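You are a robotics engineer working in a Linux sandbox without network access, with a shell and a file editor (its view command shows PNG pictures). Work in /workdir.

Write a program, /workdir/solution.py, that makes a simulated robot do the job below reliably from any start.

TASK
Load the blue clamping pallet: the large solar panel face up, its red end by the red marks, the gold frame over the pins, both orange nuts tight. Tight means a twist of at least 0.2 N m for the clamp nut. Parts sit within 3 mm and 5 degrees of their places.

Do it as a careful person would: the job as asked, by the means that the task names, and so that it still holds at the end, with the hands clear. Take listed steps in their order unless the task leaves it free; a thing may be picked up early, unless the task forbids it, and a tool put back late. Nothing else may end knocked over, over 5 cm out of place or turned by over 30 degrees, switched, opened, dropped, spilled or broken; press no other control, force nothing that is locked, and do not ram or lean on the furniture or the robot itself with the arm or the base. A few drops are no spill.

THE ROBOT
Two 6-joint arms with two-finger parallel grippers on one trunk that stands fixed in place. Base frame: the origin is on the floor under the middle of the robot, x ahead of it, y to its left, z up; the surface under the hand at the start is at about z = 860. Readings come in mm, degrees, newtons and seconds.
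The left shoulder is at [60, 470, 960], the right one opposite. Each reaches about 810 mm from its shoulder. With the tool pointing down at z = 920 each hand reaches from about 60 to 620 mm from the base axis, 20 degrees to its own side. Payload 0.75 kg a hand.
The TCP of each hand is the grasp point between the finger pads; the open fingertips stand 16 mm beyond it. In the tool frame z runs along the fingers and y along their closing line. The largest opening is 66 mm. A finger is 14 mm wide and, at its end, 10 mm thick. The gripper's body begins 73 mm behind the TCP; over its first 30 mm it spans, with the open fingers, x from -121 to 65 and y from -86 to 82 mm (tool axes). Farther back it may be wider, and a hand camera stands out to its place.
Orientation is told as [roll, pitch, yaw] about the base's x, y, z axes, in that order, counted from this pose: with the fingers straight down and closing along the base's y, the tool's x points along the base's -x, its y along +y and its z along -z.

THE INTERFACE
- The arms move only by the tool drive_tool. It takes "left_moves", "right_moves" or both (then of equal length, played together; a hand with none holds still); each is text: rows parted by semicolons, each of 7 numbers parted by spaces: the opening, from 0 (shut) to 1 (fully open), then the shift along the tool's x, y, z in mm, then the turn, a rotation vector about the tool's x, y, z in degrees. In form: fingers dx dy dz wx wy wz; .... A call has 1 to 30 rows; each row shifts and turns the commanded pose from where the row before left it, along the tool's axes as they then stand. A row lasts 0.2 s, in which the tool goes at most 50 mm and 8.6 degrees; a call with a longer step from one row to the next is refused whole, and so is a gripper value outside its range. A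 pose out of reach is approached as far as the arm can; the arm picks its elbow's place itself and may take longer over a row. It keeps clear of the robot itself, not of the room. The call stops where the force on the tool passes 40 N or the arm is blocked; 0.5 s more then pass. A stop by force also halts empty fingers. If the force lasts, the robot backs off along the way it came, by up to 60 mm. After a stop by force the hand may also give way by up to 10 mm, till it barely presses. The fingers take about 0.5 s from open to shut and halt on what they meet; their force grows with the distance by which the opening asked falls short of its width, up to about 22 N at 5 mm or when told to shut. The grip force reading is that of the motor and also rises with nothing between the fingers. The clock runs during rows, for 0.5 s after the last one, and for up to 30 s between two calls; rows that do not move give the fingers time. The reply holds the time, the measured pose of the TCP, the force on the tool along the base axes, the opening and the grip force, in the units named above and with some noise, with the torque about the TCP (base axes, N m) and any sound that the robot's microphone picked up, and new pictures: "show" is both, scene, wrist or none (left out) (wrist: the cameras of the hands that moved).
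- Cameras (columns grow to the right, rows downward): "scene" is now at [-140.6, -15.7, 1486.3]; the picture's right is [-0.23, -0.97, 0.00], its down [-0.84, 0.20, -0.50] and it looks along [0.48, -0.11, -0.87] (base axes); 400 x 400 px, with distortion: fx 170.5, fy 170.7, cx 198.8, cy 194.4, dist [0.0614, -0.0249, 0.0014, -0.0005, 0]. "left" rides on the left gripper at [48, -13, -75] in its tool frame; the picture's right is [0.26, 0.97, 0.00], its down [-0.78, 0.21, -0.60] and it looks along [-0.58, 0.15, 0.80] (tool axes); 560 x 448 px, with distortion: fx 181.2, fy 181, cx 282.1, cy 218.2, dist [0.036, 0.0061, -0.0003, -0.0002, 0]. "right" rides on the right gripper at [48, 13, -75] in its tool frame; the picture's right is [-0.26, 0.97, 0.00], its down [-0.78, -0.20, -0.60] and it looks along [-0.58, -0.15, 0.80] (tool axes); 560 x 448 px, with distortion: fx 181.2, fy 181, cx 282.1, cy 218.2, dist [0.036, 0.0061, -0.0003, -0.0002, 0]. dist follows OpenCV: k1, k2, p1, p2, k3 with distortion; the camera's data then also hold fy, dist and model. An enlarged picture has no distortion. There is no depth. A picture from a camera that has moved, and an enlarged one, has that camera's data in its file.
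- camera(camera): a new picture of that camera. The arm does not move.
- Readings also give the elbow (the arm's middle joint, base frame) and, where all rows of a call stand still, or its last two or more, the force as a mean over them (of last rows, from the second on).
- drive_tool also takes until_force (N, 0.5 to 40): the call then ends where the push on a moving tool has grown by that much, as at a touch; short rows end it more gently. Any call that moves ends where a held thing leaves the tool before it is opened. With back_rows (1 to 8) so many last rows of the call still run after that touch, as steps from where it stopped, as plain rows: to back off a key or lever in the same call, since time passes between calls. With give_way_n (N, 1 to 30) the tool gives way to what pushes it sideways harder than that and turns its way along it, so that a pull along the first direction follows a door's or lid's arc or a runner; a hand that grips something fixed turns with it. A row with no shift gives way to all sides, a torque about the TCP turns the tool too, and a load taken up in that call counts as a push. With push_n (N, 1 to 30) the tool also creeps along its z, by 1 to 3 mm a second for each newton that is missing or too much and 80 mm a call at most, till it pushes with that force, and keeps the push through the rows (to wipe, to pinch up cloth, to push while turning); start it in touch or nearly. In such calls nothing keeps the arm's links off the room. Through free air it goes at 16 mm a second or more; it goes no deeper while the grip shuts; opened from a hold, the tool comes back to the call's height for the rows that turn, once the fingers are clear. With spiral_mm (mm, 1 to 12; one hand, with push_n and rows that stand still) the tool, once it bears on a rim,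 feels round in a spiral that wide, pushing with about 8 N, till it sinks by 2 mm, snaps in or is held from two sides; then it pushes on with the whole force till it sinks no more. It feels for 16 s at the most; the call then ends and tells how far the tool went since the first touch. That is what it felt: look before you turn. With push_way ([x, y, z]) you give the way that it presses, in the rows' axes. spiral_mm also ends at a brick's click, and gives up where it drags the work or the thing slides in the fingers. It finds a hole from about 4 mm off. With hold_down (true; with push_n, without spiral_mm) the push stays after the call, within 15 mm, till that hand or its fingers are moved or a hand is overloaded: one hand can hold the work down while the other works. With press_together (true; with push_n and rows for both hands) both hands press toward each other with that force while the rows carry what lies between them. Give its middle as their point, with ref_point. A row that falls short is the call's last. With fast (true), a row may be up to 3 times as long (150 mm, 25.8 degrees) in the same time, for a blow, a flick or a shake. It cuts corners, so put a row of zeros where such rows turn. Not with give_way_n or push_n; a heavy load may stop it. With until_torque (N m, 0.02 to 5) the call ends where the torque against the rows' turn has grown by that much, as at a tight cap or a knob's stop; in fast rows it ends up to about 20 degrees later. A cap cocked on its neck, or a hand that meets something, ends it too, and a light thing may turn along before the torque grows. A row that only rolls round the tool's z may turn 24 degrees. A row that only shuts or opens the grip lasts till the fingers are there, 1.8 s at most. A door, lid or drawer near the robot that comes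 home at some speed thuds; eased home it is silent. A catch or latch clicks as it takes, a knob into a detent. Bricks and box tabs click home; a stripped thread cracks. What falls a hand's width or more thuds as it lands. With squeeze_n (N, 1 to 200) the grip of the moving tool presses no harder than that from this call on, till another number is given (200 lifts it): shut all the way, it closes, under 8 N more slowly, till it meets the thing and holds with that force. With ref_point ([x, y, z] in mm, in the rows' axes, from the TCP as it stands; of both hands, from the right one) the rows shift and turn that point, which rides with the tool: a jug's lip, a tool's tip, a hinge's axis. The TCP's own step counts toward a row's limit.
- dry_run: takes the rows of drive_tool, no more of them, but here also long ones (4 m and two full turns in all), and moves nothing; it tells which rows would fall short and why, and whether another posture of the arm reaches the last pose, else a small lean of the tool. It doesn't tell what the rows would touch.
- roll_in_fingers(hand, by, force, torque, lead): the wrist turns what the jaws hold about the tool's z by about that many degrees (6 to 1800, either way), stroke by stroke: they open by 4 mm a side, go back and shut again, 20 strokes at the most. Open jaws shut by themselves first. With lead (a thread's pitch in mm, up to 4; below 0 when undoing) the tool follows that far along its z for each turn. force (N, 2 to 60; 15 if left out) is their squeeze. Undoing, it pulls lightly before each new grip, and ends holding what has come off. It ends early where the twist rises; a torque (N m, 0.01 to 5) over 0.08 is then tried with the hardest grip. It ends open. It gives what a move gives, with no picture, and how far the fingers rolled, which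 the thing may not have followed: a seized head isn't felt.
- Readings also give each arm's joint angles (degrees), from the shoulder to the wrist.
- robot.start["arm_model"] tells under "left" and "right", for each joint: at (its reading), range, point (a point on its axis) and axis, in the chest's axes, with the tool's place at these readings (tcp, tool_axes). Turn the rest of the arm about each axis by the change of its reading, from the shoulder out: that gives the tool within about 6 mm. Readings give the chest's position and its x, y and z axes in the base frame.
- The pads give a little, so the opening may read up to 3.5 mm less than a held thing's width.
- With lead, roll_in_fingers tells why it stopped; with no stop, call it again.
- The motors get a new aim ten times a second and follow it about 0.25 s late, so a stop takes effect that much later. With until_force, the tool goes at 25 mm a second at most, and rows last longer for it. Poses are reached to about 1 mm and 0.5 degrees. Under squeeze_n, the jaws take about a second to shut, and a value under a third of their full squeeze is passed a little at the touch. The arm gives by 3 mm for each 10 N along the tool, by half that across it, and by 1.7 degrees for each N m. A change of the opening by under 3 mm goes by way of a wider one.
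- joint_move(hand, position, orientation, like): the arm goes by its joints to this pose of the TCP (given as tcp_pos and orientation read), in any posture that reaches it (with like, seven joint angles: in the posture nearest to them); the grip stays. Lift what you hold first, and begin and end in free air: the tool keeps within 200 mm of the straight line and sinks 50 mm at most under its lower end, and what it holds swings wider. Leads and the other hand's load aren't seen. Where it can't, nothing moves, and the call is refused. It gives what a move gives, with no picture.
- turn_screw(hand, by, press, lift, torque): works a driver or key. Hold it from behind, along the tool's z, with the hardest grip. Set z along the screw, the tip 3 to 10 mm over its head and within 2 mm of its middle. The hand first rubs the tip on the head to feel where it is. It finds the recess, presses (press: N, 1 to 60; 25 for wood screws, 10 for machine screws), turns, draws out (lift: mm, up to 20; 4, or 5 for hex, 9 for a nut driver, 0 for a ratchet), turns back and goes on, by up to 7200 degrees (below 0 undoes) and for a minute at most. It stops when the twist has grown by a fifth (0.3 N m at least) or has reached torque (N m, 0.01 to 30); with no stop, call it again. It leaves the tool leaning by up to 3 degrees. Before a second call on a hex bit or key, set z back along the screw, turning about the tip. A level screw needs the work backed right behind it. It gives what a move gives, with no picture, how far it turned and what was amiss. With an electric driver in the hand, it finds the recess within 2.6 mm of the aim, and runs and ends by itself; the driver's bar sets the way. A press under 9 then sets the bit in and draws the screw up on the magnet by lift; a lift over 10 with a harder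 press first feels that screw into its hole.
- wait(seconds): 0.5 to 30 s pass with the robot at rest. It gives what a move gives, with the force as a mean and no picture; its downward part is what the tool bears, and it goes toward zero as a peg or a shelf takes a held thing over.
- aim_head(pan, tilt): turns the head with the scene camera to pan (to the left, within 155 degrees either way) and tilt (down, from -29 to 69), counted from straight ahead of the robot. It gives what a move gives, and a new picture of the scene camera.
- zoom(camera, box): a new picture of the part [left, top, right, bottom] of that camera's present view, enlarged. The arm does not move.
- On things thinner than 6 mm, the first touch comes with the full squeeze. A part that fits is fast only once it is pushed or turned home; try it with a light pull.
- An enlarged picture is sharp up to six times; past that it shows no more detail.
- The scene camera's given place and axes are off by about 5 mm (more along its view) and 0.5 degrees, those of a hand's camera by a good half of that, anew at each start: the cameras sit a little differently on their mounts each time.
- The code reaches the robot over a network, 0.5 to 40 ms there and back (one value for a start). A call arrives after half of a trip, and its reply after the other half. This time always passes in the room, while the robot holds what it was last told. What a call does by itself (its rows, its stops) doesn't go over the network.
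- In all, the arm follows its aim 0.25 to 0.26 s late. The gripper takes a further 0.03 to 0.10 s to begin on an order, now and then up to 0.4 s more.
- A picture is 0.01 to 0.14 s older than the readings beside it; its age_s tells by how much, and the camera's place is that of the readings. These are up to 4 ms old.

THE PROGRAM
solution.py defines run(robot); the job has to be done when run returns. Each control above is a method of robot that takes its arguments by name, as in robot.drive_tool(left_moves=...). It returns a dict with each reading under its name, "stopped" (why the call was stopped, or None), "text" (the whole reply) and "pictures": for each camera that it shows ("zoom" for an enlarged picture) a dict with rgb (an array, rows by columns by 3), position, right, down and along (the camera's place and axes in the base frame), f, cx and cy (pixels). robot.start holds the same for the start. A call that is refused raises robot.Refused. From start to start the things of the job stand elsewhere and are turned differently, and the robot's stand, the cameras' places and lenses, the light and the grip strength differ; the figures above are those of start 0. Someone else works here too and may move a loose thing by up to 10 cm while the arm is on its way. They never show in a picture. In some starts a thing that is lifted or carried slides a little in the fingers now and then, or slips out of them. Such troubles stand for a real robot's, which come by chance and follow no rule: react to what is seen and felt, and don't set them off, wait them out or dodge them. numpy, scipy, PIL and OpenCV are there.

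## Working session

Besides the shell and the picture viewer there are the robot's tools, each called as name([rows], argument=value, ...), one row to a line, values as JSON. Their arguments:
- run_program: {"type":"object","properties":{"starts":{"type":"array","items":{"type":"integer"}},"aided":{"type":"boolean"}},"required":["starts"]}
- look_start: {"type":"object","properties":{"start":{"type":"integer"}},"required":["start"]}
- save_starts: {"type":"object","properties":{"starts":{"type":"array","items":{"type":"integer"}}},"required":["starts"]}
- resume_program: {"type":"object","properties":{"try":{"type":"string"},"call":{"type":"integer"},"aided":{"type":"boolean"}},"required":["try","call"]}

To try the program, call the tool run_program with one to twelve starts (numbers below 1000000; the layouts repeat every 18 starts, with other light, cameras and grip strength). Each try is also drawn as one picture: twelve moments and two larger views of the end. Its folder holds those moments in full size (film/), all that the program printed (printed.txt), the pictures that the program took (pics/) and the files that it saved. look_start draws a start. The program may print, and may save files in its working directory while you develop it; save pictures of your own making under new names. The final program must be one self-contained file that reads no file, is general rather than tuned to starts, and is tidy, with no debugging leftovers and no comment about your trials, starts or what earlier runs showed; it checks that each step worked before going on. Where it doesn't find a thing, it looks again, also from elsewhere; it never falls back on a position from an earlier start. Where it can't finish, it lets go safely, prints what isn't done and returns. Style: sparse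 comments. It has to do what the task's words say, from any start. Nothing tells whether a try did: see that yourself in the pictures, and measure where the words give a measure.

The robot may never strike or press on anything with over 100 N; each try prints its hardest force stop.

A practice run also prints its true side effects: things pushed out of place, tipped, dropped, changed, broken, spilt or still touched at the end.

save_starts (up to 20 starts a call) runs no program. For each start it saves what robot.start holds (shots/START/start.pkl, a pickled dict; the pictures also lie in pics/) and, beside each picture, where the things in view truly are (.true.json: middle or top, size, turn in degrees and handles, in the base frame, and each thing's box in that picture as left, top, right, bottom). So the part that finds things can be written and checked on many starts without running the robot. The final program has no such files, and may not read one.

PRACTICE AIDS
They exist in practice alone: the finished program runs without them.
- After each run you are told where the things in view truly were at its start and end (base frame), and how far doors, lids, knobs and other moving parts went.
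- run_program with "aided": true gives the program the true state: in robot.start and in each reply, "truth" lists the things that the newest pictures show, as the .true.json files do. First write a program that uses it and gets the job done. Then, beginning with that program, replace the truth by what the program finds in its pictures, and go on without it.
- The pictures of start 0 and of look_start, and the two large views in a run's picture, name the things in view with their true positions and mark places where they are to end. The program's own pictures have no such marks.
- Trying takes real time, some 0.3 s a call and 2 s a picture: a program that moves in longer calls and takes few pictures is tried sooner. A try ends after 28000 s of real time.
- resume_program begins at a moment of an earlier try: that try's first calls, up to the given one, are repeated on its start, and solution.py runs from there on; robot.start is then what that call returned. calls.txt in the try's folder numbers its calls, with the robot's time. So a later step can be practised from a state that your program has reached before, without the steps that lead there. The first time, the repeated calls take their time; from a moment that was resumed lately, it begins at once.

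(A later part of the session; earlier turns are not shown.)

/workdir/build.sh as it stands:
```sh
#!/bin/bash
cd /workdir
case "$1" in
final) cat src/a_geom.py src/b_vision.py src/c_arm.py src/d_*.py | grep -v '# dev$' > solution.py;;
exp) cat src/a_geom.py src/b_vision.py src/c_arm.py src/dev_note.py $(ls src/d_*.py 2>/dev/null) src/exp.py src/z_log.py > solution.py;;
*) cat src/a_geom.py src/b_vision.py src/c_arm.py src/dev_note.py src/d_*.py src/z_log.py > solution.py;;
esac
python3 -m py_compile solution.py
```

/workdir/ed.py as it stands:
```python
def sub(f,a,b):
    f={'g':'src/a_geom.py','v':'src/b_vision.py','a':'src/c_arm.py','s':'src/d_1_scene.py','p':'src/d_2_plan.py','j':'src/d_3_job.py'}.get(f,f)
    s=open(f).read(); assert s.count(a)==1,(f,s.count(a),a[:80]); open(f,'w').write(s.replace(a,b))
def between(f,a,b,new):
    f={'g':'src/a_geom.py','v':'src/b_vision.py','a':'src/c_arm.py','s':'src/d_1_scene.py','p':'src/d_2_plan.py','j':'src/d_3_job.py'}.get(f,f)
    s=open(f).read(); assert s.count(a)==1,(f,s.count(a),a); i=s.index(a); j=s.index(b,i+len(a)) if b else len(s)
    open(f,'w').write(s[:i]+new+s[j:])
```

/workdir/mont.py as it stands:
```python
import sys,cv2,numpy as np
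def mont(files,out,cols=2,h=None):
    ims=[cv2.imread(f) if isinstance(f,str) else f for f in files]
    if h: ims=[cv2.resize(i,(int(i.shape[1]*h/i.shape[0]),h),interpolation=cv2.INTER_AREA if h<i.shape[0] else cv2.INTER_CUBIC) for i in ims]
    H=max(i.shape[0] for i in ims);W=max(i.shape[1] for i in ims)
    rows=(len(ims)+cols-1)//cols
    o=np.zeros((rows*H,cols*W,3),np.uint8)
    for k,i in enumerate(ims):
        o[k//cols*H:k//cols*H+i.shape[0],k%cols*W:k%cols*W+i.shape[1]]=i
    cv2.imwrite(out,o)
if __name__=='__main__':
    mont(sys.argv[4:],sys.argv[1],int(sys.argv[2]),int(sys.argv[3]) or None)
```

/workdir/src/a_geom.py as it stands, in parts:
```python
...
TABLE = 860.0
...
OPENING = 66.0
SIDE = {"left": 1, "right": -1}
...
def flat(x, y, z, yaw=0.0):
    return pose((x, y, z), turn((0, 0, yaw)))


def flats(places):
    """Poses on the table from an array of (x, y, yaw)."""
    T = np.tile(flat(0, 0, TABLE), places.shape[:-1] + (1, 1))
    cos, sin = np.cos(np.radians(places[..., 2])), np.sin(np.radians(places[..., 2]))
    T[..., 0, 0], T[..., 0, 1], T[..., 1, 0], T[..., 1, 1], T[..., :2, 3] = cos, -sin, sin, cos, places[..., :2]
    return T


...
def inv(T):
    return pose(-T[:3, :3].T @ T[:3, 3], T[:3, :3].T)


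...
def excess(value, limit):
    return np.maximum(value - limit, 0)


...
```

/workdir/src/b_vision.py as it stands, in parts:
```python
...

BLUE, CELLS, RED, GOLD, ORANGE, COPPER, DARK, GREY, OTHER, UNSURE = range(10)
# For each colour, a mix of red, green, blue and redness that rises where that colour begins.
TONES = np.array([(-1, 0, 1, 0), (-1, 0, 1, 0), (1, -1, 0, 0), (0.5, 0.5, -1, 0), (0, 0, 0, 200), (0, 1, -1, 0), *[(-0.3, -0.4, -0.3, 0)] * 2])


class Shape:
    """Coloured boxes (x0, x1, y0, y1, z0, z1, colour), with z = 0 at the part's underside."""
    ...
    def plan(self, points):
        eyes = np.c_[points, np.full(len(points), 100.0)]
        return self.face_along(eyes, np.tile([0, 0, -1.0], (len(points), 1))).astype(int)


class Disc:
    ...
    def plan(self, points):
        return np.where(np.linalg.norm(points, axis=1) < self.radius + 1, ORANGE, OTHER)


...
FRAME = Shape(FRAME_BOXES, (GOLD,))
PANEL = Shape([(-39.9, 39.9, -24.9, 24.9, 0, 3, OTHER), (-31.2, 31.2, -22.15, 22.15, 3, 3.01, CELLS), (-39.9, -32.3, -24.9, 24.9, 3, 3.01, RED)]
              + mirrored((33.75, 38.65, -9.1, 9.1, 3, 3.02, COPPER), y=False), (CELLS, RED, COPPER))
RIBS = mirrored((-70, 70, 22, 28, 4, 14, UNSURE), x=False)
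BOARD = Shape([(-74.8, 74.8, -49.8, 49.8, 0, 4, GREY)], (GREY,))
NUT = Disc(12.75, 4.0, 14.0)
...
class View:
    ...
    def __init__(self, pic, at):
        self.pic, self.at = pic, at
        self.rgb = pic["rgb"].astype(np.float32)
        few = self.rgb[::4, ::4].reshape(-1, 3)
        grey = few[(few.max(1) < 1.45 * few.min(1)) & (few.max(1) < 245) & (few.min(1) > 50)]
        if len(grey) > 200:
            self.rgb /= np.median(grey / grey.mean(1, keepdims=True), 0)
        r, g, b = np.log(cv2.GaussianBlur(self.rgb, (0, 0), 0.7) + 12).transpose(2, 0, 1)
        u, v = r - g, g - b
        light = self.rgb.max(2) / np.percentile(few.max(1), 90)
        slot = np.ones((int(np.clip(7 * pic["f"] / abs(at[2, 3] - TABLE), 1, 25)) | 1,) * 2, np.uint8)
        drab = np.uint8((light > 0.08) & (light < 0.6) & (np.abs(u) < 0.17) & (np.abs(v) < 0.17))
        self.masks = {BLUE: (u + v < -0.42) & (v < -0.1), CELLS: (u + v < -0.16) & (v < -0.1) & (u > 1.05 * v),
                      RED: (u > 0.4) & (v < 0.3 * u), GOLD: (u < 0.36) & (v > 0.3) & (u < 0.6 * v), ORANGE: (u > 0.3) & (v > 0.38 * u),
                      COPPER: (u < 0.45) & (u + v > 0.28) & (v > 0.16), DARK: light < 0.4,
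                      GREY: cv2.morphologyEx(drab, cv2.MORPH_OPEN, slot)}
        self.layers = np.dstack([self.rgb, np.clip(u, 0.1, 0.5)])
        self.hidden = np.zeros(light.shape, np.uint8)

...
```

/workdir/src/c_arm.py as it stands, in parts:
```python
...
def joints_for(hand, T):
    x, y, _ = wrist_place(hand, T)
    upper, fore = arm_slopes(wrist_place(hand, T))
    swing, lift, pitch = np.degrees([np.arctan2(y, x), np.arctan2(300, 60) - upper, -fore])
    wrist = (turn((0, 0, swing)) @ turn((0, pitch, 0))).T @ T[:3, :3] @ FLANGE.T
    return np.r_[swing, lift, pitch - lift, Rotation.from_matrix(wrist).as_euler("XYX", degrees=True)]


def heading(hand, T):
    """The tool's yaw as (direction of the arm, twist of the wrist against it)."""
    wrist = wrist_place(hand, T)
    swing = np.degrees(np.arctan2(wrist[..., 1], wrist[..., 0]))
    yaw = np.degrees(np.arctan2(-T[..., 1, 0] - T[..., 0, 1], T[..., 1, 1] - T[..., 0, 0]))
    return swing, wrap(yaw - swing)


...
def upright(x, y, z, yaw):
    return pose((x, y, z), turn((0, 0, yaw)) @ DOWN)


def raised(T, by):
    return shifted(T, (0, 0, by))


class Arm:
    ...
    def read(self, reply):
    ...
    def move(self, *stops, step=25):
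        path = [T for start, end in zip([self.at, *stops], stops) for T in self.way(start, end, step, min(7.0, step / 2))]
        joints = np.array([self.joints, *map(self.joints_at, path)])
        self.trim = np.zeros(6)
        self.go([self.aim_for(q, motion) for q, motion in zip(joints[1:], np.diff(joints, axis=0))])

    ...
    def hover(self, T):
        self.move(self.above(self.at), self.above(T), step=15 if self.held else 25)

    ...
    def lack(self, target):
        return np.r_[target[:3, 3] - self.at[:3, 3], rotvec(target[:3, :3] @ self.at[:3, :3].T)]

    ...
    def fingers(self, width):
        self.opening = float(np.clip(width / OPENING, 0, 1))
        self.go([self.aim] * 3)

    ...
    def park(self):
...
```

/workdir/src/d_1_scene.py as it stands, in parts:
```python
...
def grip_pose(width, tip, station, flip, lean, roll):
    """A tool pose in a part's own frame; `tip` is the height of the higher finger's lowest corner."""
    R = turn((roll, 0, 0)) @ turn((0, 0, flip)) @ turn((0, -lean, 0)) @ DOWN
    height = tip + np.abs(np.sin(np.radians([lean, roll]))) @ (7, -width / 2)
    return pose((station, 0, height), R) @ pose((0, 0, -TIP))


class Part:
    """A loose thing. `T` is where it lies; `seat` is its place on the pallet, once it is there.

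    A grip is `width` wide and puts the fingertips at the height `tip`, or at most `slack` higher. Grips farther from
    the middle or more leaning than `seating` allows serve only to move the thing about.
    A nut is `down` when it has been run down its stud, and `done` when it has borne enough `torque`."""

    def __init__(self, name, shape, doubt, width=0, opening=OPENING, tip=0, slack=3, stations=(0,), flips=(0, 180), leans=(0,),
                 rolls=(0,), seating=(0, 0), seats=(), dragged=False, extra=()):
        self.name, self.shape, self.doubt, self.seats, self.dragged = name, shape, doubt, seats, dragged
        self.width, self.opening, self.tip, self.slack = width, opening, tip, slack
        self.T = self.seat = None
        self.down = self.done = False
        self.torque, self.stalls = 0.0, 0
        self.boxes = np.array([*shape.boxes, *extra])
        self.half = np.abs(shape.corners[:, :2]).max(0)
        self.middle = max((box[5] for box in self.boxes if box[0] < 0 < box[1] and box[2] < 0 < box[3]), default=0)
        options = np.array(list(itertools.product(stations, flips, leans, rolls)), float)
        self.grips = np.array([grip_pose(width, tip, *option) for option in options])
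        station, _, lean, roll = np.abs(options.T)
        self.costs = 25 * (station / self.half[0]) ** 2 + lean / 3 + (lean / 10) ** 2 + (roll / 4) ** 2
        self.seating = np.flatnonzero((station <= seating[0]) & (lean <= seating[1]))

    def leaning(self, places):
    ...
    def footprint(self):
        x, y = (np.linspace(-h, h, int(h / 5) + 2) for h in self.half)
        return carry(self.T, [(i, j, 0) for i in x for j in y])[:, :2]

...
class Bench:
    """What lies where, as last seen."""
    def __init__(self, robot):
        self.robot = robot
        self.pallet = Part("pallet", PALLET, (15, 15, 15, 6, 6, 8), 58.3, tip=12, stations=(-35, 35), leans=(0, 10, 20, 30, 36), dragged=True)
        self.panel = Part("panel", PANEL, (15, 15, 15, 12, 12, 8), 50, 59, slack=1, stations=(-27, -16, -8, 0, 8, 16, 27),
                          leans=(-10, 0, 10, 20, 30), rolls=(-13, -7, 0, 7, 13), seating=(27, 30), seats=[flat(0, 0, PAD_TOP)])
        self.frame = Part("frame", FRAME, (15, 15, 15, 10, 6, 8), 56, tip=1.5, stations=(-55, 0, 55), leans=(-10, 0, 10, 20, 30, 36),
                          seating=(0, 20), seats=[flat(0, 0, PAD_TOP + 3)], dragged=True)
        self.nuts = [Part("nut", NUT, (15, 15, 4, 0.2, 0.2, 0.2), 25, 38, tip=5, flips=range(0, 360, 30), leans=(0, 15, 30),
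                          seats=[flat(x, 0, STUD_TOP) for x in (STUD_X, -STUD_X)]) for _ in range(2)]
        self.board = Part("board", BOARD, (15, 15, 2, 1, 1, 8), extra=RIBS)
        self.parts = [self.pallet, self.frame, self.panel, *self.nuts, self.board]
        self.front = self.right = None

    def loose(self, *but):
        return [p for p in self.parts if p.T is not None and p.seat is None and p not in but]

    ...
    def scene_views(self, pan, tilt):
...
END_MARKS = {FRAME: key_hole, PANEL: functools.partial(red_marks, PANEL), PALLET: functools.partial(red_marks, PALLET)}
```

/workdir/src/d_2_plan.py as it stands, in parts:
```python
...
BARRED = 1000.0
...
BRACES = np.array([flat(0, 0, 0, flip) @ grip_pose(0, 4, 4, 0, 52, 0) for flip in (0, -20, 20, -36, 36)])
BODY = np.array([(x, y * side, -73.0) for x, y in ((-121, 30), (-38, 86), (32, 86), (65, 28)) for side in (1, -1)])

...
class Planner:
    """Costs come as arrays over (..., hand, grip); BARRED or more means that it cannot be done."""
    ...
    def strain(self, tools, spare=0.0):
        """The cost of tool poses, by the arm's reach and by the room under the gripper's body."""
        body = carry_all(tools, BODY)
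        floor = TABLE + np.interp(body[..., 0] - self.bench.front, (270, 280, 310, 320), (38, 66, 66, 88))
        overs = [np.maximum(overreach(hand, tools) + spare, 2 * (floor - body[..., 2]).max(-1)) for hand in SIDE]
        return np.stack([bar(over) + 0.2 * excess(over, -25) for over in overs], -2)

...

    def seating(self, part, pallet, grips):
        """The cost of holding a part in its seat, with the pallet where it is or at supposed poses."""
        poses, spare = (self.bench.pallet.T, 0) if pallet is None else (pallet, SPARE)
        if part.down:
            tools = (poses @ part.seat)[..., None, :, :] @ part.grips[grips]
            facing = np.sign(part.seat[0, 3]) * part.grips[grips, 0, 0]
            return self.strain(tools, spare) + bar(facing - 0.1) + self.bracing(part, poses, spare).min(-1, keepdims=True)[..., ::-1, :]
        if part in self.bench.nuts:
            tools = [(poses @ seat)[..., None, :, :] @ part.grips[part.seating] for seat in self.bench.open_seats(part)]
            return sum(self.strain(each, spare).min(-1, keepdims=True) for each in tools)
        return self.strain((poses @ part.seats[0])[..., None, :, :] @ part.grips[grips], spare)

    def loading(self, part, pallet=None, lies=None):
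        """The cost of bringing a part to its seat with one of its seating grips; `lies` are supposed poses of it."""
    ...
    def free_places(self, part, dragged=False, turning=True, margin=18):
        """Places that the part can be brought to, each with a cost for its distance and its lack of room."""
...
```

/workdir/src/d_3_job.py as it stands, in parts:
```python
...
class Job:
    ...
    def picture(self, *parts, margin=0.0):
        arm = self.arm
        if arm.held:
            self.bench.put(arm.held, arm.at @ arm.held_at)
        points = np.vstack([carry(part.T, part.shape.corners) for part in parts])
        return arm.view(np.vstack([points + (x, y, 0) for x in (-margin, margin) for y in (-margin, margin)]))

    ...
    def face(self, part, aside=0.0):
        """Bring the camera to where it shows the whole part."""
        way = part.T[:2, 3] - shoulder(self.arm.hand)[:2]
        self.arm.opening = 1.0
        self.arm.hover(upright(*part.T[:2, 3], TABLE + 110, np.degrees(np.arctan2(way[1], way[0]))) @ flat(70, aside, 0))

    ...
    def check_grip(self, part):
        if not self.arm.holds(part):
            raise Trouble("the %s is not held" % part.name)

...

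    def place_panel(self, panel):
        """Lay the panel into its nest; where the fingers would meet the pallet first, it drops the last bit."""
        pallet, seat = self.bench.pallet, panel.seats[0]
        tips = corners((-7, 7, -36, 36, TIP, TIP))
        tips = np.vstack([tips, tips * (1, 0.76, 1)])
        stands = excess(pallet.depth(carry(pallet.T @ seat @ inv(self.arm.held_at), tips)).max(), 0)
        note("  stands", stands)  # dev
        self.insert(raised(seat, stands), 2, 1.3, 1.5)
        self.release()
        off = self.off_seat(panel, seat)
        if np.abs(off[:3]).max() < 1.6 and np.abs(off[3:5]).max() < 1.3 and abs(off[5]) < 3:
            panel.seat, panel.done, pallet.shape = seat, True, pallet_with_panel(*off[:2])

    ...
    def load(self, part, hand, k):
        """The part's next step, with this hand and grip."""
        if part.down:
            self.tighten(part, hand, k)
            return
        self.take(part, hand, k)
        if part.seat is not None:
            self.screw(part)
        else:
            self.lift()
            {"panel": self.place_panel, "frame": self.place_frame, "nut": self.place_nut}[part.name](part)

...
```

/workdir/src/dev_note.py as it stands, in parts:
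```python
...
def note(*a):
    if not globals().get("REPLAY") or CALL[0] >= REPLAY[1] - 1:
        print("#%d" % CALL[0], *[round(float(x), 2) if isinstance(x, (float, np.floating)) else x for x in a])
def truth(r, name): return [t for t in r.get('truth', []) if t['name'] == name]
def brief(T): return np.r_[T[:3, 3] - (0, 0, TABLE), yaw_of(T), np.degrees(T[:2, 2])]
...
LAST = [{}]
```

View /workdir/tmp/a.png

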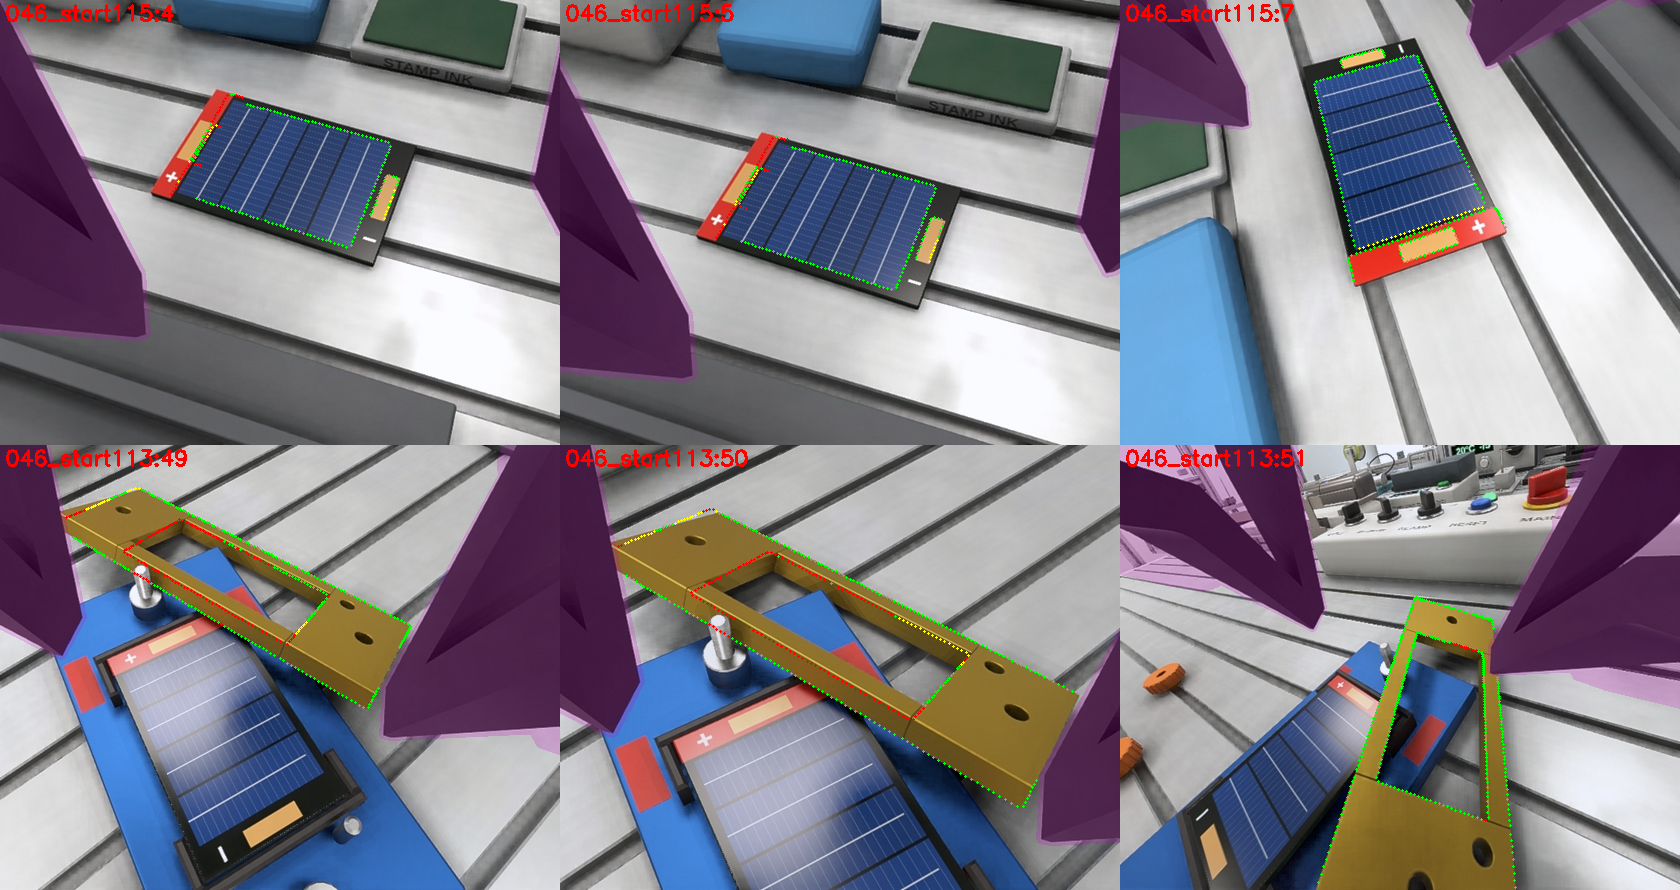

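```bash
cd /workdir; python3 - <<'E'
import pickle
s=pickle.load(open('shots/0/start.pkl','rb'))
print([j['range'] for j in s['arm_model']['left']['joints']] if 'joints' in s['arm_model']['left'] else s['arm_model']['left'])
from ed import *
sub('v','BLUE, CELLS, RED, GOLD, ORANGE, COPPER, DARK, GREY, OTHER, UNSURE = range(10)' ,'x') if 0 else 0
f='g' if 'BLUE, CELLS, RED' in open('src/a_geom.py').read() else 'v'
sub(f,'BLUE, CELLS, RED, GOLD, ORANGE, COPPER, DARK, GREY, OTHER, UNSURE = range(10)','BLUE, CELLS, RED, GOLD, ORANGE, COPPER, DARK, GREY, GREEN, OTHER, UNSURE = range(11)')
sub(f,'''TONES = np.array([(-1, 0, 1, 0), (-1, 0, 1, 0), (1, -1, 0, 0), (0.5, 0.5, -1, 0), (0, 0, 0, 200), (0, 1, -1, 0), *[(-0.3, -0.4, -0.3, 0)] * 2])''',
'''TONES = np.array([(-1, 0, 1, 0), (-1, 0, 1, 0), (1, -1, 0, 0), (0.5, 0.5, -1, 0), (0, 0, 0, 200), (0, 1, -1, 0),
                  (-0.3, -0.4, -0.3, 0), (-0.3, -0.4, -0.3, 0), (-1, 1, 0, 0)])''')
sub(f,'RIBS = mirrored','PANEL_BACK = Shape([(-39.9, 39.9, -24.9, 24.9, 0, 3, GREEN)], (GREEN,))\nRIBS = mirrored')
sub('v','GREY: cv2.morphologyEx(drab, cv2.MORPH_OPEN, slot)}','GREY: cv2.morphologyEx(drab, cv2.MORPH_OPEN, slot), GREEN: (u < -0.2) & (v > 0.05)}')
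sub('s','''    the middle or more leaning than `seating` allows serve only to move the thing about.
''','''    the middle or more leaning than `seating` allows serve only to move the thing about, or to turn it over.
''')
sub('s','''        self.seating = np.flatnonzero((station <= seating[0]) & (lean <= seating[1]))
''','''        self.placing = np.flatnonzero((station <= seating[0]) & (lean <= seating[1]))
        self.turning = np.flatnonzero((options[:, 0] * self.grips[:, 0, 2] < -8) & (lean > 30))

    @property
    def seating(self):
        """The grips that serve for the part's next step."""
        return self.turning if self.shape is PANEL_BACK else self.placing
''')
sub('s','leans=(-10, 0, 10, 20, 30), rolls','leans=(-10, 0, 10, 20, 30, 35), rolls')
sub('p','''BODY = np''','''TIPPING = flat(-28, 0, 112) @ grip_pose(0, 0, 0, 0, -68, 0)
BODY = np''')
sub('p','''        if part in self.bench.nuts:
            tools = [''','''        if part.shape is PANEL_BACK:
            return self.tipping(part)[1].min(-1, keepdims=True, initial=BARRED) + np.zeros(poses.shape[:-2] + (1, 1))
        if part in self.bench.nuts:
            tools = [''')
sub('p','''    def seating(self, part''','''    def tipping(self, panel):
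        """Tool poses that hold a panel just past upright over a free place, and their cost."""
        goals, cost = self.free_places(panel, margin=22)
        tools = flats(goals) @ TIPPING
        return tools, self.strain(tools) + cost + 0.5 * excess(self.bench.front + 110, goals[:, 0])

    def seating(self, part''')
sub('j','''    def place_panel(self, panel):
''','''    def turn_over(self, panel):
        """Let a panel that lay face down hang from the fingers just past upright, so that it tips onto its back."""
        arm = self.arm
        tools, costs = self.plan.tipping(panel)
        target = tools[costs[list(SIDE).index(arm.hand)].argmin()]
        over = upright(*target[:3, 3], sum(heading(arm.hand, target)))
        note("TIP", brief(target @ inv(TIPPING)), costs.min(1), brief(target @ arm.held_at))  # dev
        arm.move(raised(arm.at, target[2, 3] - arm.at[2, 3]), over, target, step=15)
        self.check_grip(panel)
        note("  tipping", arm.lack(target), arm.joints, arm.force, *[t for t in truth(LAST[0], "large solar panel")])  # dev
        arm.held, panel.T, self.surveyed = None, target @ inv(TIPPING), False
        arm.fingers(OPENING)
        arm.move(over)

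    def place_panel(self, panel):
''')
sub('j','''            {"panel": self.place_panel, "frame": self.place_frame, "nut": self.place_nut}[part.name](part)''',
'''            {PANEL: self.place_panel, PANEL_BACK: self.turn_over, FRAME: self.place_frame, NUT: self.place_nut}[part.shape](part)''')
E
cat > src/exp.py <<'E'
REPLAY=None
# turn the face-up panel over, then take pictures of its back
FRONT=PANEL
STATE={}
_adv=Job.advance
def advance(self):
    b=self.bench
    if not self.surveyed and STATE.get("tipped"):
        for arm in self.arms.values(): arm.park()
        for v in b.scene_views(0,50): pass
        self.arm=self.arms[STATE["tipped"]]
        self.face(b.panel);self.picture(b.panel,margin=40)
        self.arm.hover(upright(*b.panel.T[:2,3],TABLE+60,sum(heading(self.arm.hand,self.arm.at))));self.picture(b.panel,margin=30)
        print("TEST OK");raise SystemExit
    return _adv(self)
Job.advance=advance
PANEL_BACK=PANEL
END_MARKS[PANEL]=functools.partial(red_marks,PANEL)
_to=Job.turn_over
def turn_over(self,p):
    _to(self,p);STATE["tipped"]=self.arm.hand
Job.turn_over=turn_over
_r0=run
def run(robot):
    try: _r0(robot)
    except SystemExit: pass
E
./build.sh exp
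```

```text
Traceback (most recent call last):
  File "<stdin>", line 3, in <module>
KeyError: 'arm_model'
```

run_program(starts=[136,138], aided=true)

```text
start 136: the program crashed; ended at 0 s after 0 calls; force stops 0; side effects: none; picture: runs/051_start136/film.png
truly, at the start (base frame, mm): clamping pallet middle [418.0, 18.0, 878.0], turned -40.0 degrees; large solar panel middle [527.0, -206.0, 861.0], turned 85.0 degrees; clamp frame middle [449.0, 203.0, 864.0], turned 1.0 degrees; clamp nut middle [400.0, 368.0, 867.0], turned -64.0 degrees; clamp nut middle [335.0, 314.0, 867.0], turned 50.0 degrees; ribbed parts board middle [410.0, -160.0, 867.0], turned -90.0 degrees; emergency stop button middle [625.0, -30.0, 939.0], slid to 0.0 (shut 0.0, open 8.0); wiping sponge middle [600.0, -122.0, 871.0]; main switch middle [625.0, 35.0, 923.0], turned to 90.0 degrees (shut 0.0, open 90.0); belt switch middle [625.0, 255.0, 924.0], turned to 50.0 degrees (shut 0.0, open 100.0); reset button middle [625.0, 90.0, 917.0], slid to -0.0 (shut 0.0, open 4.0); stopper switch middle [625.0, 200.0, 924.0], turned to 0.0 degrees (shut 0.0, open 90.0); ink pad middle [603.0, -200.0, 865.0], turned -90.0 degrees; clamp switch middle [625.0, 145.0, 924.0], turned to 0.0 degrees (shut 0.0, open 90.0); rubber stamp middle [605.0, -262.0, 890.0], turned -2.0 degrees
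truly, at the end (base frame, mm): clamping pallet middle [418.0, 18.0, 878.0], turned -40.0 degrees; large solar panel middle [527.0, -206.0, 861.0], turned 85.0 degrees; clamp frame middle [449.0, 203.0, 864.0], turned 1.0 degrees; clamp nut middle [400.0, 368.0, 867.0], turned -64.0 degrees; clamp nut middle [335.0, 314.0, 867.0], turned 50.0 degrees; ribbed parts board middle [410.0, -160.0, 867.0], turned -90.0 degrees; emergency stop button middle [625.0, -30.0, 939.0], slid to 0.0 (shut 0.0, open 8.0); wiping sponge middle [600.0, -122.0, 871.0]; main switch middle [625.0, 35.0, 923.0], turned to 90.0 degrees (shut 0.0, open 90.0); belt switch middle [625.0, 255.0, 924.0], turned to 50.0 degrees (shut 0.0, open 100.0); reset button middle [625.0, 90.0, 917.0], slid to -0.0 (shut 0.0, open 4.0); stopper switch middle [625.0, 200.0, 924.0], turned to 0.0 degrees (shut 0.0, open 90.0); ink pad middle [603.0, -200.0, 865.0], turned -90.0 degrees; clamp switch middle [625.0, 145.0, 924.0], turned to 0.0 degrees (shut 0.0, open 90.0); rubber stamp middle [605.0, -262.0, 890.0], turned -2.0 degrees
truly, parts that move: emergency stop button slides from 0 (shut) to 8 (open) mm: 0 at the start, 0 to 0 on the way, 0 at the end; main switch turns from 0 (shut) to 90 (open) degrees: 90 at the start, 90 to 90 on the way, 90 at the end; belt switch turns from 0 (shut) to 100 (open) degrees: 50 at the start, 50 to 50 on the way, 50 at the end; reset button slides from 0 (shut) to 4 (open) mm: -0 at the start, -0 to -0 on the way, -0 at the end; stopper switch turns from 0 (shut) to 90 (open) degrees: 0 at the start, 0 to 0 on the way, 0 at the end; clamp switch turns from 0 (shut) to 90 (open) degrees: 0 at the start, 0 to 0 on the way, 0 at the end
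Traceback (most recent call last):
  File "solution.py", line 1655, in <module>
    _to=Job.turn_over
        ^^^^^^^^^^^^^
AttributeError: type object 'Job' has no attribute 'turn_over'

start 138: the program crashed; ended at 0 s after 0 calls; force stops 0; side effects: none; picture: runs/051_start138/film.png
truly, at the start (base frame, mm): clamping pallet middle [407.0, 50.0, 878.0], turned -176.0 degrees; large solar panel middle [281.0, -129.0, 864.0], turned -149.0 degrees; clamp frame middle [417.0, 184.0, 864.0], turned 149.0 degrees; clamp nut middle [294.0, 137.0, 867.0], turned -153.0 degrees; clamp nut middle [305.0, 218.0, 867.0], turned 65.0 degrees; ribbed parts board middle [362.0, -121.0, 867.0], turned -84.0 degrees; stopper switch middle [575.0, 250.0, 924.0], turned to 0.0 degrees (shut 0.0, open 90.0); clamp switch middle [575.0, 195.0, 924.0], turned to 0.0 degrees (shut 0.0, open 90.0); belt switch middle [575.0, 305.0, 924.0], turned to 50.0 degrees (shut 0.0, open 100.0); reset button middle [575.0, 140.0, 917.0], slid to -0.0 (shut 0.0, open 4.0); main switch middle [575.0, 85.0, 923.0], turned to 90.0 degrees (shut 0.0, open 90.0); emergency stop button middle [575.0, 20.0, 939.0], slid to 0.0 (shut 0.0, open 8.0); wiping sponge middle [550.0, -72.0, 871.0]; ink pad middle [553.0, -150.0, 865.0], turned -90.0 degrees; rubber stamp middle [555.0, -212.0, 890.0], turned -2.0 degrees
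truly, at the end (base frame, mm): clamping pallet middle [407.0, 50.0, 878.0], turned -176.0 degrees; large solar panel middle [281.0, -129.0, 864.0], turned -149.0 degrees; clamp frame middle [417.0, 184.0, 864.0], turned 149.0 degrees; clamp nut middle [294.0, 137.0, 867.0], turned -153.0 degrees; clamp nut middle [305.0, 218.0, 867.0], turned 65.0 degrees; ribbed parts board middle [362.0, -121.0, 867.0], turned -84.0 degrees; stopper switch middle [575.0, 250.0, 924.0], turned to 0.0 degrees (shut 0.0, open 90.0); clamp switch middle [575.0, 195.0, 924.0], turned to 0.0 degrees (shut 0.0, open 90.0); belt switch middle [575.0, 305.0, 924.0], turned to 50.0 degrees (shut 0.0, open 100.0); reset button middle [575.0, 140.0, 917.0], slid to -0.0 (shut 0.0, open 4.0); main switch middle [575.0, 85.0, 923.0], turned to 90.0 degrees (shut 0.0, open 90.0); emergency stop button middle [575.0, 20.0, 939.0], slid to 0.0 (shut 0.0, open 8.0); wiping sponge middle [550.0, -72.0, 871.0]; ink pad middle [553.0, -150.0, 865.0], turned -90.0 degrees; rubber stamp middle [555.0, -212.0, 890.0], turned -2.0 degrees
truly, parts that move: stopper switch turns from 0 (shut) to 90 (open) degrees: 0 at the start, 0 to 0 on the way, 0 at the end; clamp switch turns from 0 (shut) to 90 (open) degrees: 0 at the start, 0 to 0 on the way, 0 at the end; belt switch turns from 0 (shut) to 100 (open) degrees: 50 at the start, 50 to 50 on the way, 50 at the end; reset button slides from 0 (shut) to 4 (open) mm: -0 at the start, -0 to -0 on the way, -0 at the end; main switch turns from 0 (shut) to 90 (open) degrees: 90 at the start, 90 to 90 on the way, 90 at the end; emergency stop button slides from 0 (shut) to 8 (open) mm: 0 at the start, 0 to 0 on the way, 0 at the end
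Traceback (most recent call last):
  File "solution.py", line 1655, in <module>
    _to=Job.turn_over
        ^^^^^^^^^^^^^
AttributeError: type object 'Job' has no attribute 'turn_over'
```

```bash
cd /workdir; python3 - <<'E'
from ed import *
f='g' if 'BLUE, CELLS, RED' in open('src/a_geom.py').read() else 'v'
sub(f,'BLUE, CELLS, RED, GOLD, ORANGE, COPPER, DARK, GREY, OTHER, UNSURE = range(10)','BLUE, CELLS, RED, GOLD, ORANGE, COPPER, DARK, GREY, GREEN, OTHER, UNSURE = range(11)')
sub(f,'''TONES = np.array([(-1, 0, 1, 0), (-1, 0, 1, 0), (1, -1, 0, 0), (0.5, 0.5, -1, 0), (0, 0, 0, 200), (0, 1, -1, 0), *[(-0.3, -0.4, -0.3, 0)] * 2])''',
'''TONES = np.array([(-1, 0, 1, 0), (-1, 0, 1, 0), (1, -1, 0, 0), (0.5, 0.5, -1, 0), (0, 0, 0, 200), (0, 1, -1, 0),
                  (-0.3, -0.4, -0.3, 0), (-0.3, -0.4, -0.3, 0), (-1, 1, 0, 0)])''')
sub(f,'RIBS = mirrored','PANEL_BACK = Shape([(-39.9, 39.9, -24.9, 24.9, 0, 3, GREEN)], (GREEN,))\nRIBS = mirrored')
sub('v','GREY: cv2.morphologyEx(drab, cv2.MORPH_OPEN, slot)}','GREY: cv2.morphologyEx(drab, cv2.MORPH_OPEN, slot), GREEN: (u < -0.2) & (v > 0.05)}')
sub('s','''    the middle or more leaning than `seating` allows serve only to move the thing about.
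''','''    the middle or more leaning than `seating` allows serve only to move the thing about, or to turn it over.
''')
sub('s','''        self.seating = np.flatnonzero((station <= seating[0]) & (lean <= seating[1]))
''','''        self.placing = np.flatnonzero((station <= seating[0]) & (lean <= seating[1]))
        self.turning = np.flatnonzero((options[:, 0] * self.grips[:, 0, 2] < -8) & (lean > 30))

    @property
    def seating(self):
        """The grips that serve for the part's next step."""
        return self.turning if self.shape is PANEL_BACK else self.placing
''')
sub('s','leans=(-10, 0, 10, 20, 30), rolls','leans=(-10, 0, 10, 20, 30, 35), rolls')
sub('p','''BODY = np''','''TIPPING = flat(-28, 0, 112) @ grip_pose(0, 0, 0, 0, -68, 0)
BODY = np''')
sub('p','''        if part in self.bench.nuts:
            tools = [''','''        if part.shape is PANEL_BACK:
            return self.tipping(part)[1].min(-1, keepdims=True, initial=BARRED) + np.zeros(poses.shape[:-2] + (1, 1))
        if part in self.bench.nuts:
            tools = [''')
sub('p','''    def seating(self, part''','''    def tipping(self, panel):
        """Tool poses that hold a panel just past upright over a free place, and their cost."""
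        goals, cost = self.free_places(panel, margin=22)
        tools = flats(goals) @ TIPPING
        return tools, self.strain(tools) + cost + 0.5 * excess(self.bench.front + 110, goals[:, 0])

    def seating(self, part''')
sub('j','''    def place_panel(self, panel):
''','''    def turn_over(self, panel):
        """Let a panel that lay face down hang from the fingers just past upright, so that it tips onto its back."""
        arm = self.arm
        tools, costs = self.plan.tipping(panel)
        target = tools[costs[list(SIDE).index(arm.hand)].argmin()]
        over = upright(*target[:3, 3], sum(heading(arm.hand, target)))
        note("TIP", brief(target @ inv(TIPPING)), costs.min(1), brief(target @ arm.held_at))  # dev
        arm.move(raised(arm.at, target[2, 3] - arm.at[2, 3]), over, target, step=15)
        self.check_grip(panel)
        note("  tipping", arm.lack(target), arm.joints, arm.force, *[t for t in truth(LAST[0], "large solar panel")])  # dev
        arm.held, panel.T, self.surveyed = None, target @ inv(TIPPING), False
        arm.fingers(OPENING)
        arm.move(over)

    def place_panel(self, panel):
''')
sub('j','''            {"panel": self.place_panel, "frame": self.place_frame, "nut": self.place_nut}[part.name](part)''',
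'''            {PANEL: self.place_panel, PANEL_BACK: self.turn_over, FRAME: self.place_frame, NUT: self.place_nut}[part.shape](part)''')
E
sed -i 's/^_to=Job.turn_over/_to=Job.turn_over;Job.place_panel=lambda s,p:s.turn_over(p)/' src/exp.py
cat tmp/p90.py | head -20
cat > tmp/pt.py <<'E'
exec(open('/workdir/dv.py').read())
def lay(k):
    b=Bench(None);tr_=json.load(open(glob.glob(f'/workdir/shots/{k}/pics/*scene*.true.json')[0] if glob.glob(f'/workdir/shots/{k}/pics/*scene*.true.json') else glob.glob(f'/workdir/shots/{k}/*scene*.true.json')[0]))
    tr_=tr_ if isinstance(tr_,list) else tr_.get('things',tr_)
    nuts=list(b.nuts);b.front=None
    for t in tr_:
        p={'clamping pallet':b.pallet,'large solar panel':b.panel,'clamp frame':b.frame,'ribbed parts board':b.board}.get(t['name']) or (nuts.pop() if t['name']=='clamp nut' else None)
        if p: p.T=flat(*t['centre'][:2],TABLE,t.get('yaw',0))
        if t['name'].startswith('emergency'): b.front=t['centre'][0]-355
    if b.front is None or any(p.T is None for p in b.parts): return None
    b.right=min(p.footprint()[:,1].min() for p in b.loose())-22
    return b
if __name__=='__main__':
  for k in range(18):
    b=lay(k)
    if not b: continue
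    P=Planner(b);b.panel.shape=PANEL_BACK;t0=time.time()
    tools,c=P.tipping(b.panel);j=c.argmin(1)
    print(k,b.front,c.min(1),[(brief(tools[i]@inv(TIPPING))[[0,1,3]].round(),joints_for(h,tools[i]).round()) for h,i in zip(SIDE,j)][1],P.loading(b.panel).min(1),len(b.panel.turning),round(time.time()-t0,1))
E
python3 tmp/pt.py | sed 's/array//g'; ./build.sh exp
```

```text
exec(open('/workdir/dv.py').read())
def note(*a): print(*a)
np.set_printoptions(precision=1,suppress=True,linewidth=200)
b=Bench(None);p=Planner(b);b.front=239.
b.pallet.T=flat(354.9,-76,860,6.7);b.frame.T=flat(424.8,53,860,-7.6);b.nuts[0].T=flat(455,145,860);b.nuts[1].T=flat(438,196,860);b.board.T=flat(333.6,-258,860,86.75)
v=oneview('045_start90',24);b.panel.T=v.d['fits'][-1][1];print(b.panel.T)
b.right=-259-75-22
print('taking',p.taking(b.panel).min(1),p.taking(b.pallet).min(1))
g,c=p.free_places(b.panel,True,False);print(len(g),g[:20])
start=place_of(b.panel.T)
print([ (o.name,room(b.panel.half,b.panel.T[None],o.footprint())) for o in b.loose(b.panel)])
print(p.gap(b.panel,start),p.gap(b.panel,start,b.pallet))
for goal in [(454,-161,3),(454,-171,3),(454,-151,3),(444,-161,3),(284,-151,3)]:
    goal=np.array(goal,float);print(goal,p.gap(b.panel,goal),[float(p.gap(b.panel,start+(goal-start)*t,b.pallet).round()) for t in np.arange(1,10)/10])
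print(start)
print(p.best_slide(b.panel))
0 220.0 [15.53 12.05] (([ 445., -192.,  -82.]), ([15., 22., 10., 74., 73., 62.])) [1087.25 1094.33] 20 1.9
1 320.0 [  19.45 1126.91] (([365., 179., -84.]), ([ 56.,  54., -49.,  63.,  42., 107.])) [2657.43 2082.28] 20 1.6
2 270.0 [10.07 10.35] (([385., -53., -80.]), ([35., 23.,  7., 82., 58., 67.])) [3031.92   50.63] 20 1.6
3 220.0 [21.94 13.89] (([ 435., -177.,  -79.]), ([17., 22.,  9., 74., 74., 62.])) [3588.81   61.6 ] 20 1.8
5 220.0 [10.98 12.18] (([425., -53., 154.]), ([ 67.,  43., -27., -68.,  87., -74.])) [1201.24 1121.59] 20 1.7
6 220.0 [14.   14.56] (([ 445.,  -72., -105.]), ([34., 20., 13., 96., 37., 65.])) [2388.97 1600.72] 20 1.8
7 220.0 [14.03 11.63] (([445., -62., -93.]), ([32., 25.,  4., 85., 50., 70.])) [2125.16 1653.04] 20 1.8
8 320.0 [21.88 18.51] (([ 415., -324.,  119.]), ([ 48.,  18.,  15., -62.,  92., -52.])) [3411.71 1200.79] 20 1.7
9 320.0 [16.94 29.18] (([ 395., -156.,  -69.]), ([21., 22.,  9., 71., 79., 61.])) [2184.25   69.46] 20 1.6
10 270.0 [19.49 43.85] (([ 335.,  125., -135.]), ([ 72.,  35., -12., -85.,  25., -84.])) [2481.03 1685.25] 20 1.7
11 270.0 [13.44 14.54] (([485.,  15., -94.]), ([ 37.,  39., -20.,  77.,  46.,  85.])) [1120.31   54.83] 20 1.8
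12 220.0 [17.7  41.05] (([275.,  22., -89.]), ([ 56.,  16.,  19., 103.,  33.,  59.])) [2134.05   81.33] 20 1.7
13 220.0 [22.26 26.08] (([ 305., -102.,  -50.]), ([34., 22.,  9., 68., 84., 59.])) [2864.94 1108.36] 20 1.8
14 220.0 [10.66  7.38] (([ 435., -147.,  -79.]), ([21., 24.,  6., 75., 71., 64.])) [2546.98 1089.67] 20 1.9
15 220.0 [19.29 19.66] (([ 315., -184.,  146.]), ([ 74.,  18.,  16., -62.,  91., -52.])) [3208.96 1201.94] 20 1.9
16 220.0 [11.59 10.58] (([445.,  17., -92.]), ([ 40.,  34., -11.,  81.,  44.,  79.])) [  59.3  1192.87] 20 1.7
```

run_program(starts=[136,138], aided=true)

```text
start 136: the program ran to its end; ended at 214 s after 133 calls; force stops 0; side effects: none; picture: runs/052_start136/film.png
truly, at the start (base frame, mm): clamping pallet middle [418.0, 18.0, 878.0], turned -40.0 degrees; large solar panel middle [527.0, -206.0, 861.0], turned 85.0 degrees; clamp frame middle [449.0, 203.0, 864.0], turned 1.0 degrees; clamp nut middle [400.0, 368.0, 867.0], turned -64.0 degrees; clamp nut middle [335.0, 314.0, 867.0], turned 50.0 degrees; ribbed parts board middle [410.0, -160.0, 867.0], turned -90.0 degrees; emergency stop button middle [625.0, -30.0, 939.0], slid to 0.0 (shut 0.0, open 8.0); wiping sponge middle [600.0, -122.0, 871.0]; main switch middle [625.0, 35.0, 923.0], turned to 90.0 degrees (shut 0.0, open 90.0); belt switch middle [625.0, 255.0, 924.0], turned to 50.0 degrees (shut 0.0, open 100.0); reset button middle [625.0, 90.0, 917.0], slid to -0.0 (shut 0.0, open 4.0); stopper switch middle [625.0, 200.0, 924.0], turned to 0.0 degrees (shut 0.0, open 90.0); ink pad middle [603.0, -200.0, 865.0], turned -90.0 degrees; clamp switch middle [625.0, 145.0, 924.0], turned to 0.0 degrees (shut 0.0, open 90.0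); rubber stamp middle [605.0, -262.0, 890.0], turned -2.0 degrees
truly, at the end (base frame, mm): clamping pallet middle [440.0, 107.0, 878.0], turned 8.0 degrees; large solar panel middle [433.0, 3.0, 861.0], turned 5.0 degrees; clamp frame middle [449.0, 203.0, 864.0], turned 1.0 degrees; clamp nut middle [400.0, 368.0, 867.0], turned -64.0 degrees; clamp nut middle [335.0, 314.0, 867.0], turned 50.0 degrees; ribbed parts board middle [410.0, -160.0, 867.0], turned -90.0 degrees; emergency stop button middle [625.0, -30.0, 939.0], slid to 0.0 (shut 0.0, open 8.0); clamp switch middle [625.0, 145.0, 924.0], turned to 0.0 degrees (shut 0.0, open 90.0); wiping sponge middle [600.0, -122.0, 871.0]; stopper switch middle [625.0, 200.0, 924.0], turned to 0.0 degrees (shut 0.0, open 90.0); belt switch middle [625.0, 255.0, 924.0], turned to 50.0 degrees (shut 0.0, open 100.0); ink pad middle [603.0, -200.0, 865.0], turned -90.0 degrees; rubber stamp middle [605.0, -262.0, 890.0], turned -2.0 degrees; antistatic brush middle [742.0, -122.0, 869.0], turned 10.0 degrees; solar panel middle [800.0, 70.0, 861.0], turned -82.0 degrees; cracked solar panel middle [800.0, -20.0, 861.0], turned -70.0 degrees
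truly, parts that move: emergency stop button slides from 0 (shut) to 8 (open) mm: 0 at the start, 0 to 0 on the way, 0 at the end; main switch turns from 0 (shut) to 90 (open) degrees: 90 at the start, 90 to 90 on the way, 90 at the end; belt switch turns from 0 (shut) to 100 (open) degrees: 50 at the start, 50 to 50 on the way, 50 at the end; reset button slides from 0 (shut) to 4 (open) mm: -0 at the start, -0 to -0 on the way, -0 at the end; stopper switch turns from 0 (shut) to 90 (open) degrees: 0 at the start, 0 to 0 on the way, 0 at the end; clamp switch turns from 0 (shut) to 90 (open) degrees: 0 at the start, 0 to 0 on the way, 0 at the end; test button slides from 0 (shut) to 4 (open) mm: -0 at the start, -0 to -0 on the way, -0 at the end; supplies cupboard door turns from 0 (shut) to 110 (open) degrees: 0 at the start, 0 to 0 on the way, 0 at the end
0 troubles:  || TEST OK

start 138: the program ran to its end; ended at 134 s after 99 calls; force stops 0; side effects: none; picture: runs/052_start138/film.png
truly, at the start (base frame, mm): clamping pallet middle [407.0, 50.0, 878.0], turned -176.0 degrees; large solar panel middle [281.0, -129.0, 864.0], turned -149.0 degrees; clamp frame middle [417.0, 184.0, 864.0], turned 149.0 degrees; clamp nut middle [294.0, 137.0, 867.0], turned -153.0 degrees; clamp nut middle [305.0, 218.0, 867.0], turned 65.0 degrees; ribbed parts board middle [362.0, -121.0, 867.0], turned -84.0 degrees; stopper switch middle [575.0, 250.0, 924.0], turned to 0.0 degrees (shut 0.0, open 90.0); clamp switch middle [575.0, 195.0, 924.0], turned to 0.0 degrees (shut 0.0, open 90.0); belt switch middle [575.0, 305.0, 924.0], turned to 50.0 degrees (shut 0.0, open 100.0); reset button middle [575.0, 140.0, 917.0], slid to -0.0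 (shut 0.0, open 4.0); main switch middle [575.0, 85.0, 923.0], turned to 90.0 degrees (shut 0.0, open 90.0); emergency stop button middle [575.0, 20.0, 939.0], slid to 0.0 (shut 0.0, open 8.0); wiping sponge middle [550.0, -72.0, 871.0]; ink pad middle [553.0, -150.0, 865.0], turned -90.0 degrees; rubber stamp middle [555.0, -212.0, 890.0], turned -2.0 degrees
truly, at the end (base frame, mm): clamping pallet middle [407.0, 50.0, 878.0], turned -176.0 degrees; large solar panel middle [339.0, 330.0, 861.0], turned 8.0 degrees; clamp frame middle [417.0, 184.0, 864.0], turned 149.0 degrees; clamp nut middle [294.0, 137.0, 867.0], turned -153.0 degrees; clamp nut middle [305.0, 218.0, 867.0], turned 65.0 degrees; belt switch middle [575.0, 305.0, 924.0], turned to 50.0 degrees (shut 0.0, open 100.0); stopper switch middle [575.0, 250.0, 924.0], turned to 0.0 degrees (shut 0.0, open 90.0); clamp switch middle [575.0, 195.0, 924.0], turned to 0.0 degrees (shut 0.0, open 90.0); reset button middle [575.0, 140.0, 917.0], slid to -0.0 (shut 0.0, open 4.0); main switch middle [575.0, 85.0, 923.0], turned to 90.0 degrees (shut 0.0, open 90.0); emergency stop button middle [575.0, 20.0, 939.0], slid to 0.0 (shut 0.0, open 8.0); ribbed parts board middle [362.0, -121.0, 867.0], turned -84.0 degrees; rubber stamp middle [555.0, -212.0, 890.0], turned -2.0 degrees; test button middle [771.0, 265.0, 905.0], slid to -0.0 (shut 0.0, open 4.0); ink pad middle [553.0, -150.0, 865.0], turned -90.0 degrees
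truly, parts that move: stopper switch turns from 0 (shut) to 90 (open) degrees: 0 at the start, 0 to 0 on the way, 0 at the end; clamp switch turns from 0 (shut) to 90 (open) degrees: 0 at the start, 0 to 0 on the way, 0 at the end; belt switch turns from 0 (shut) to 100 (open) degrees: 50 at the start, 50 to 50 on the way, 50 at the end; reset button slides from 0 (shut) to 4 (open) mm: -0 at the start, -0 to -0 on the way, -0 at the end; main switch turns from 0 (shut) to 90 (open) degrees: 90 at the start, 90 to 90 on the way, 90 at the end; emergency stop button slides from 0 (shut) to 8 (open) mm: 0 at the start, 0 to 0 on the way, 0 at the end; supplies cupboard door turns from 0 (shut) to 110 (open) degrees: 0 at the start, 0 to 0 on the way, 0 at the end; test button slides from 0 (shut) to 4 (open) mm: -0 at the start, -0 to -0 on the way, -0 at the end
0 troubles:  || TEST OK
```

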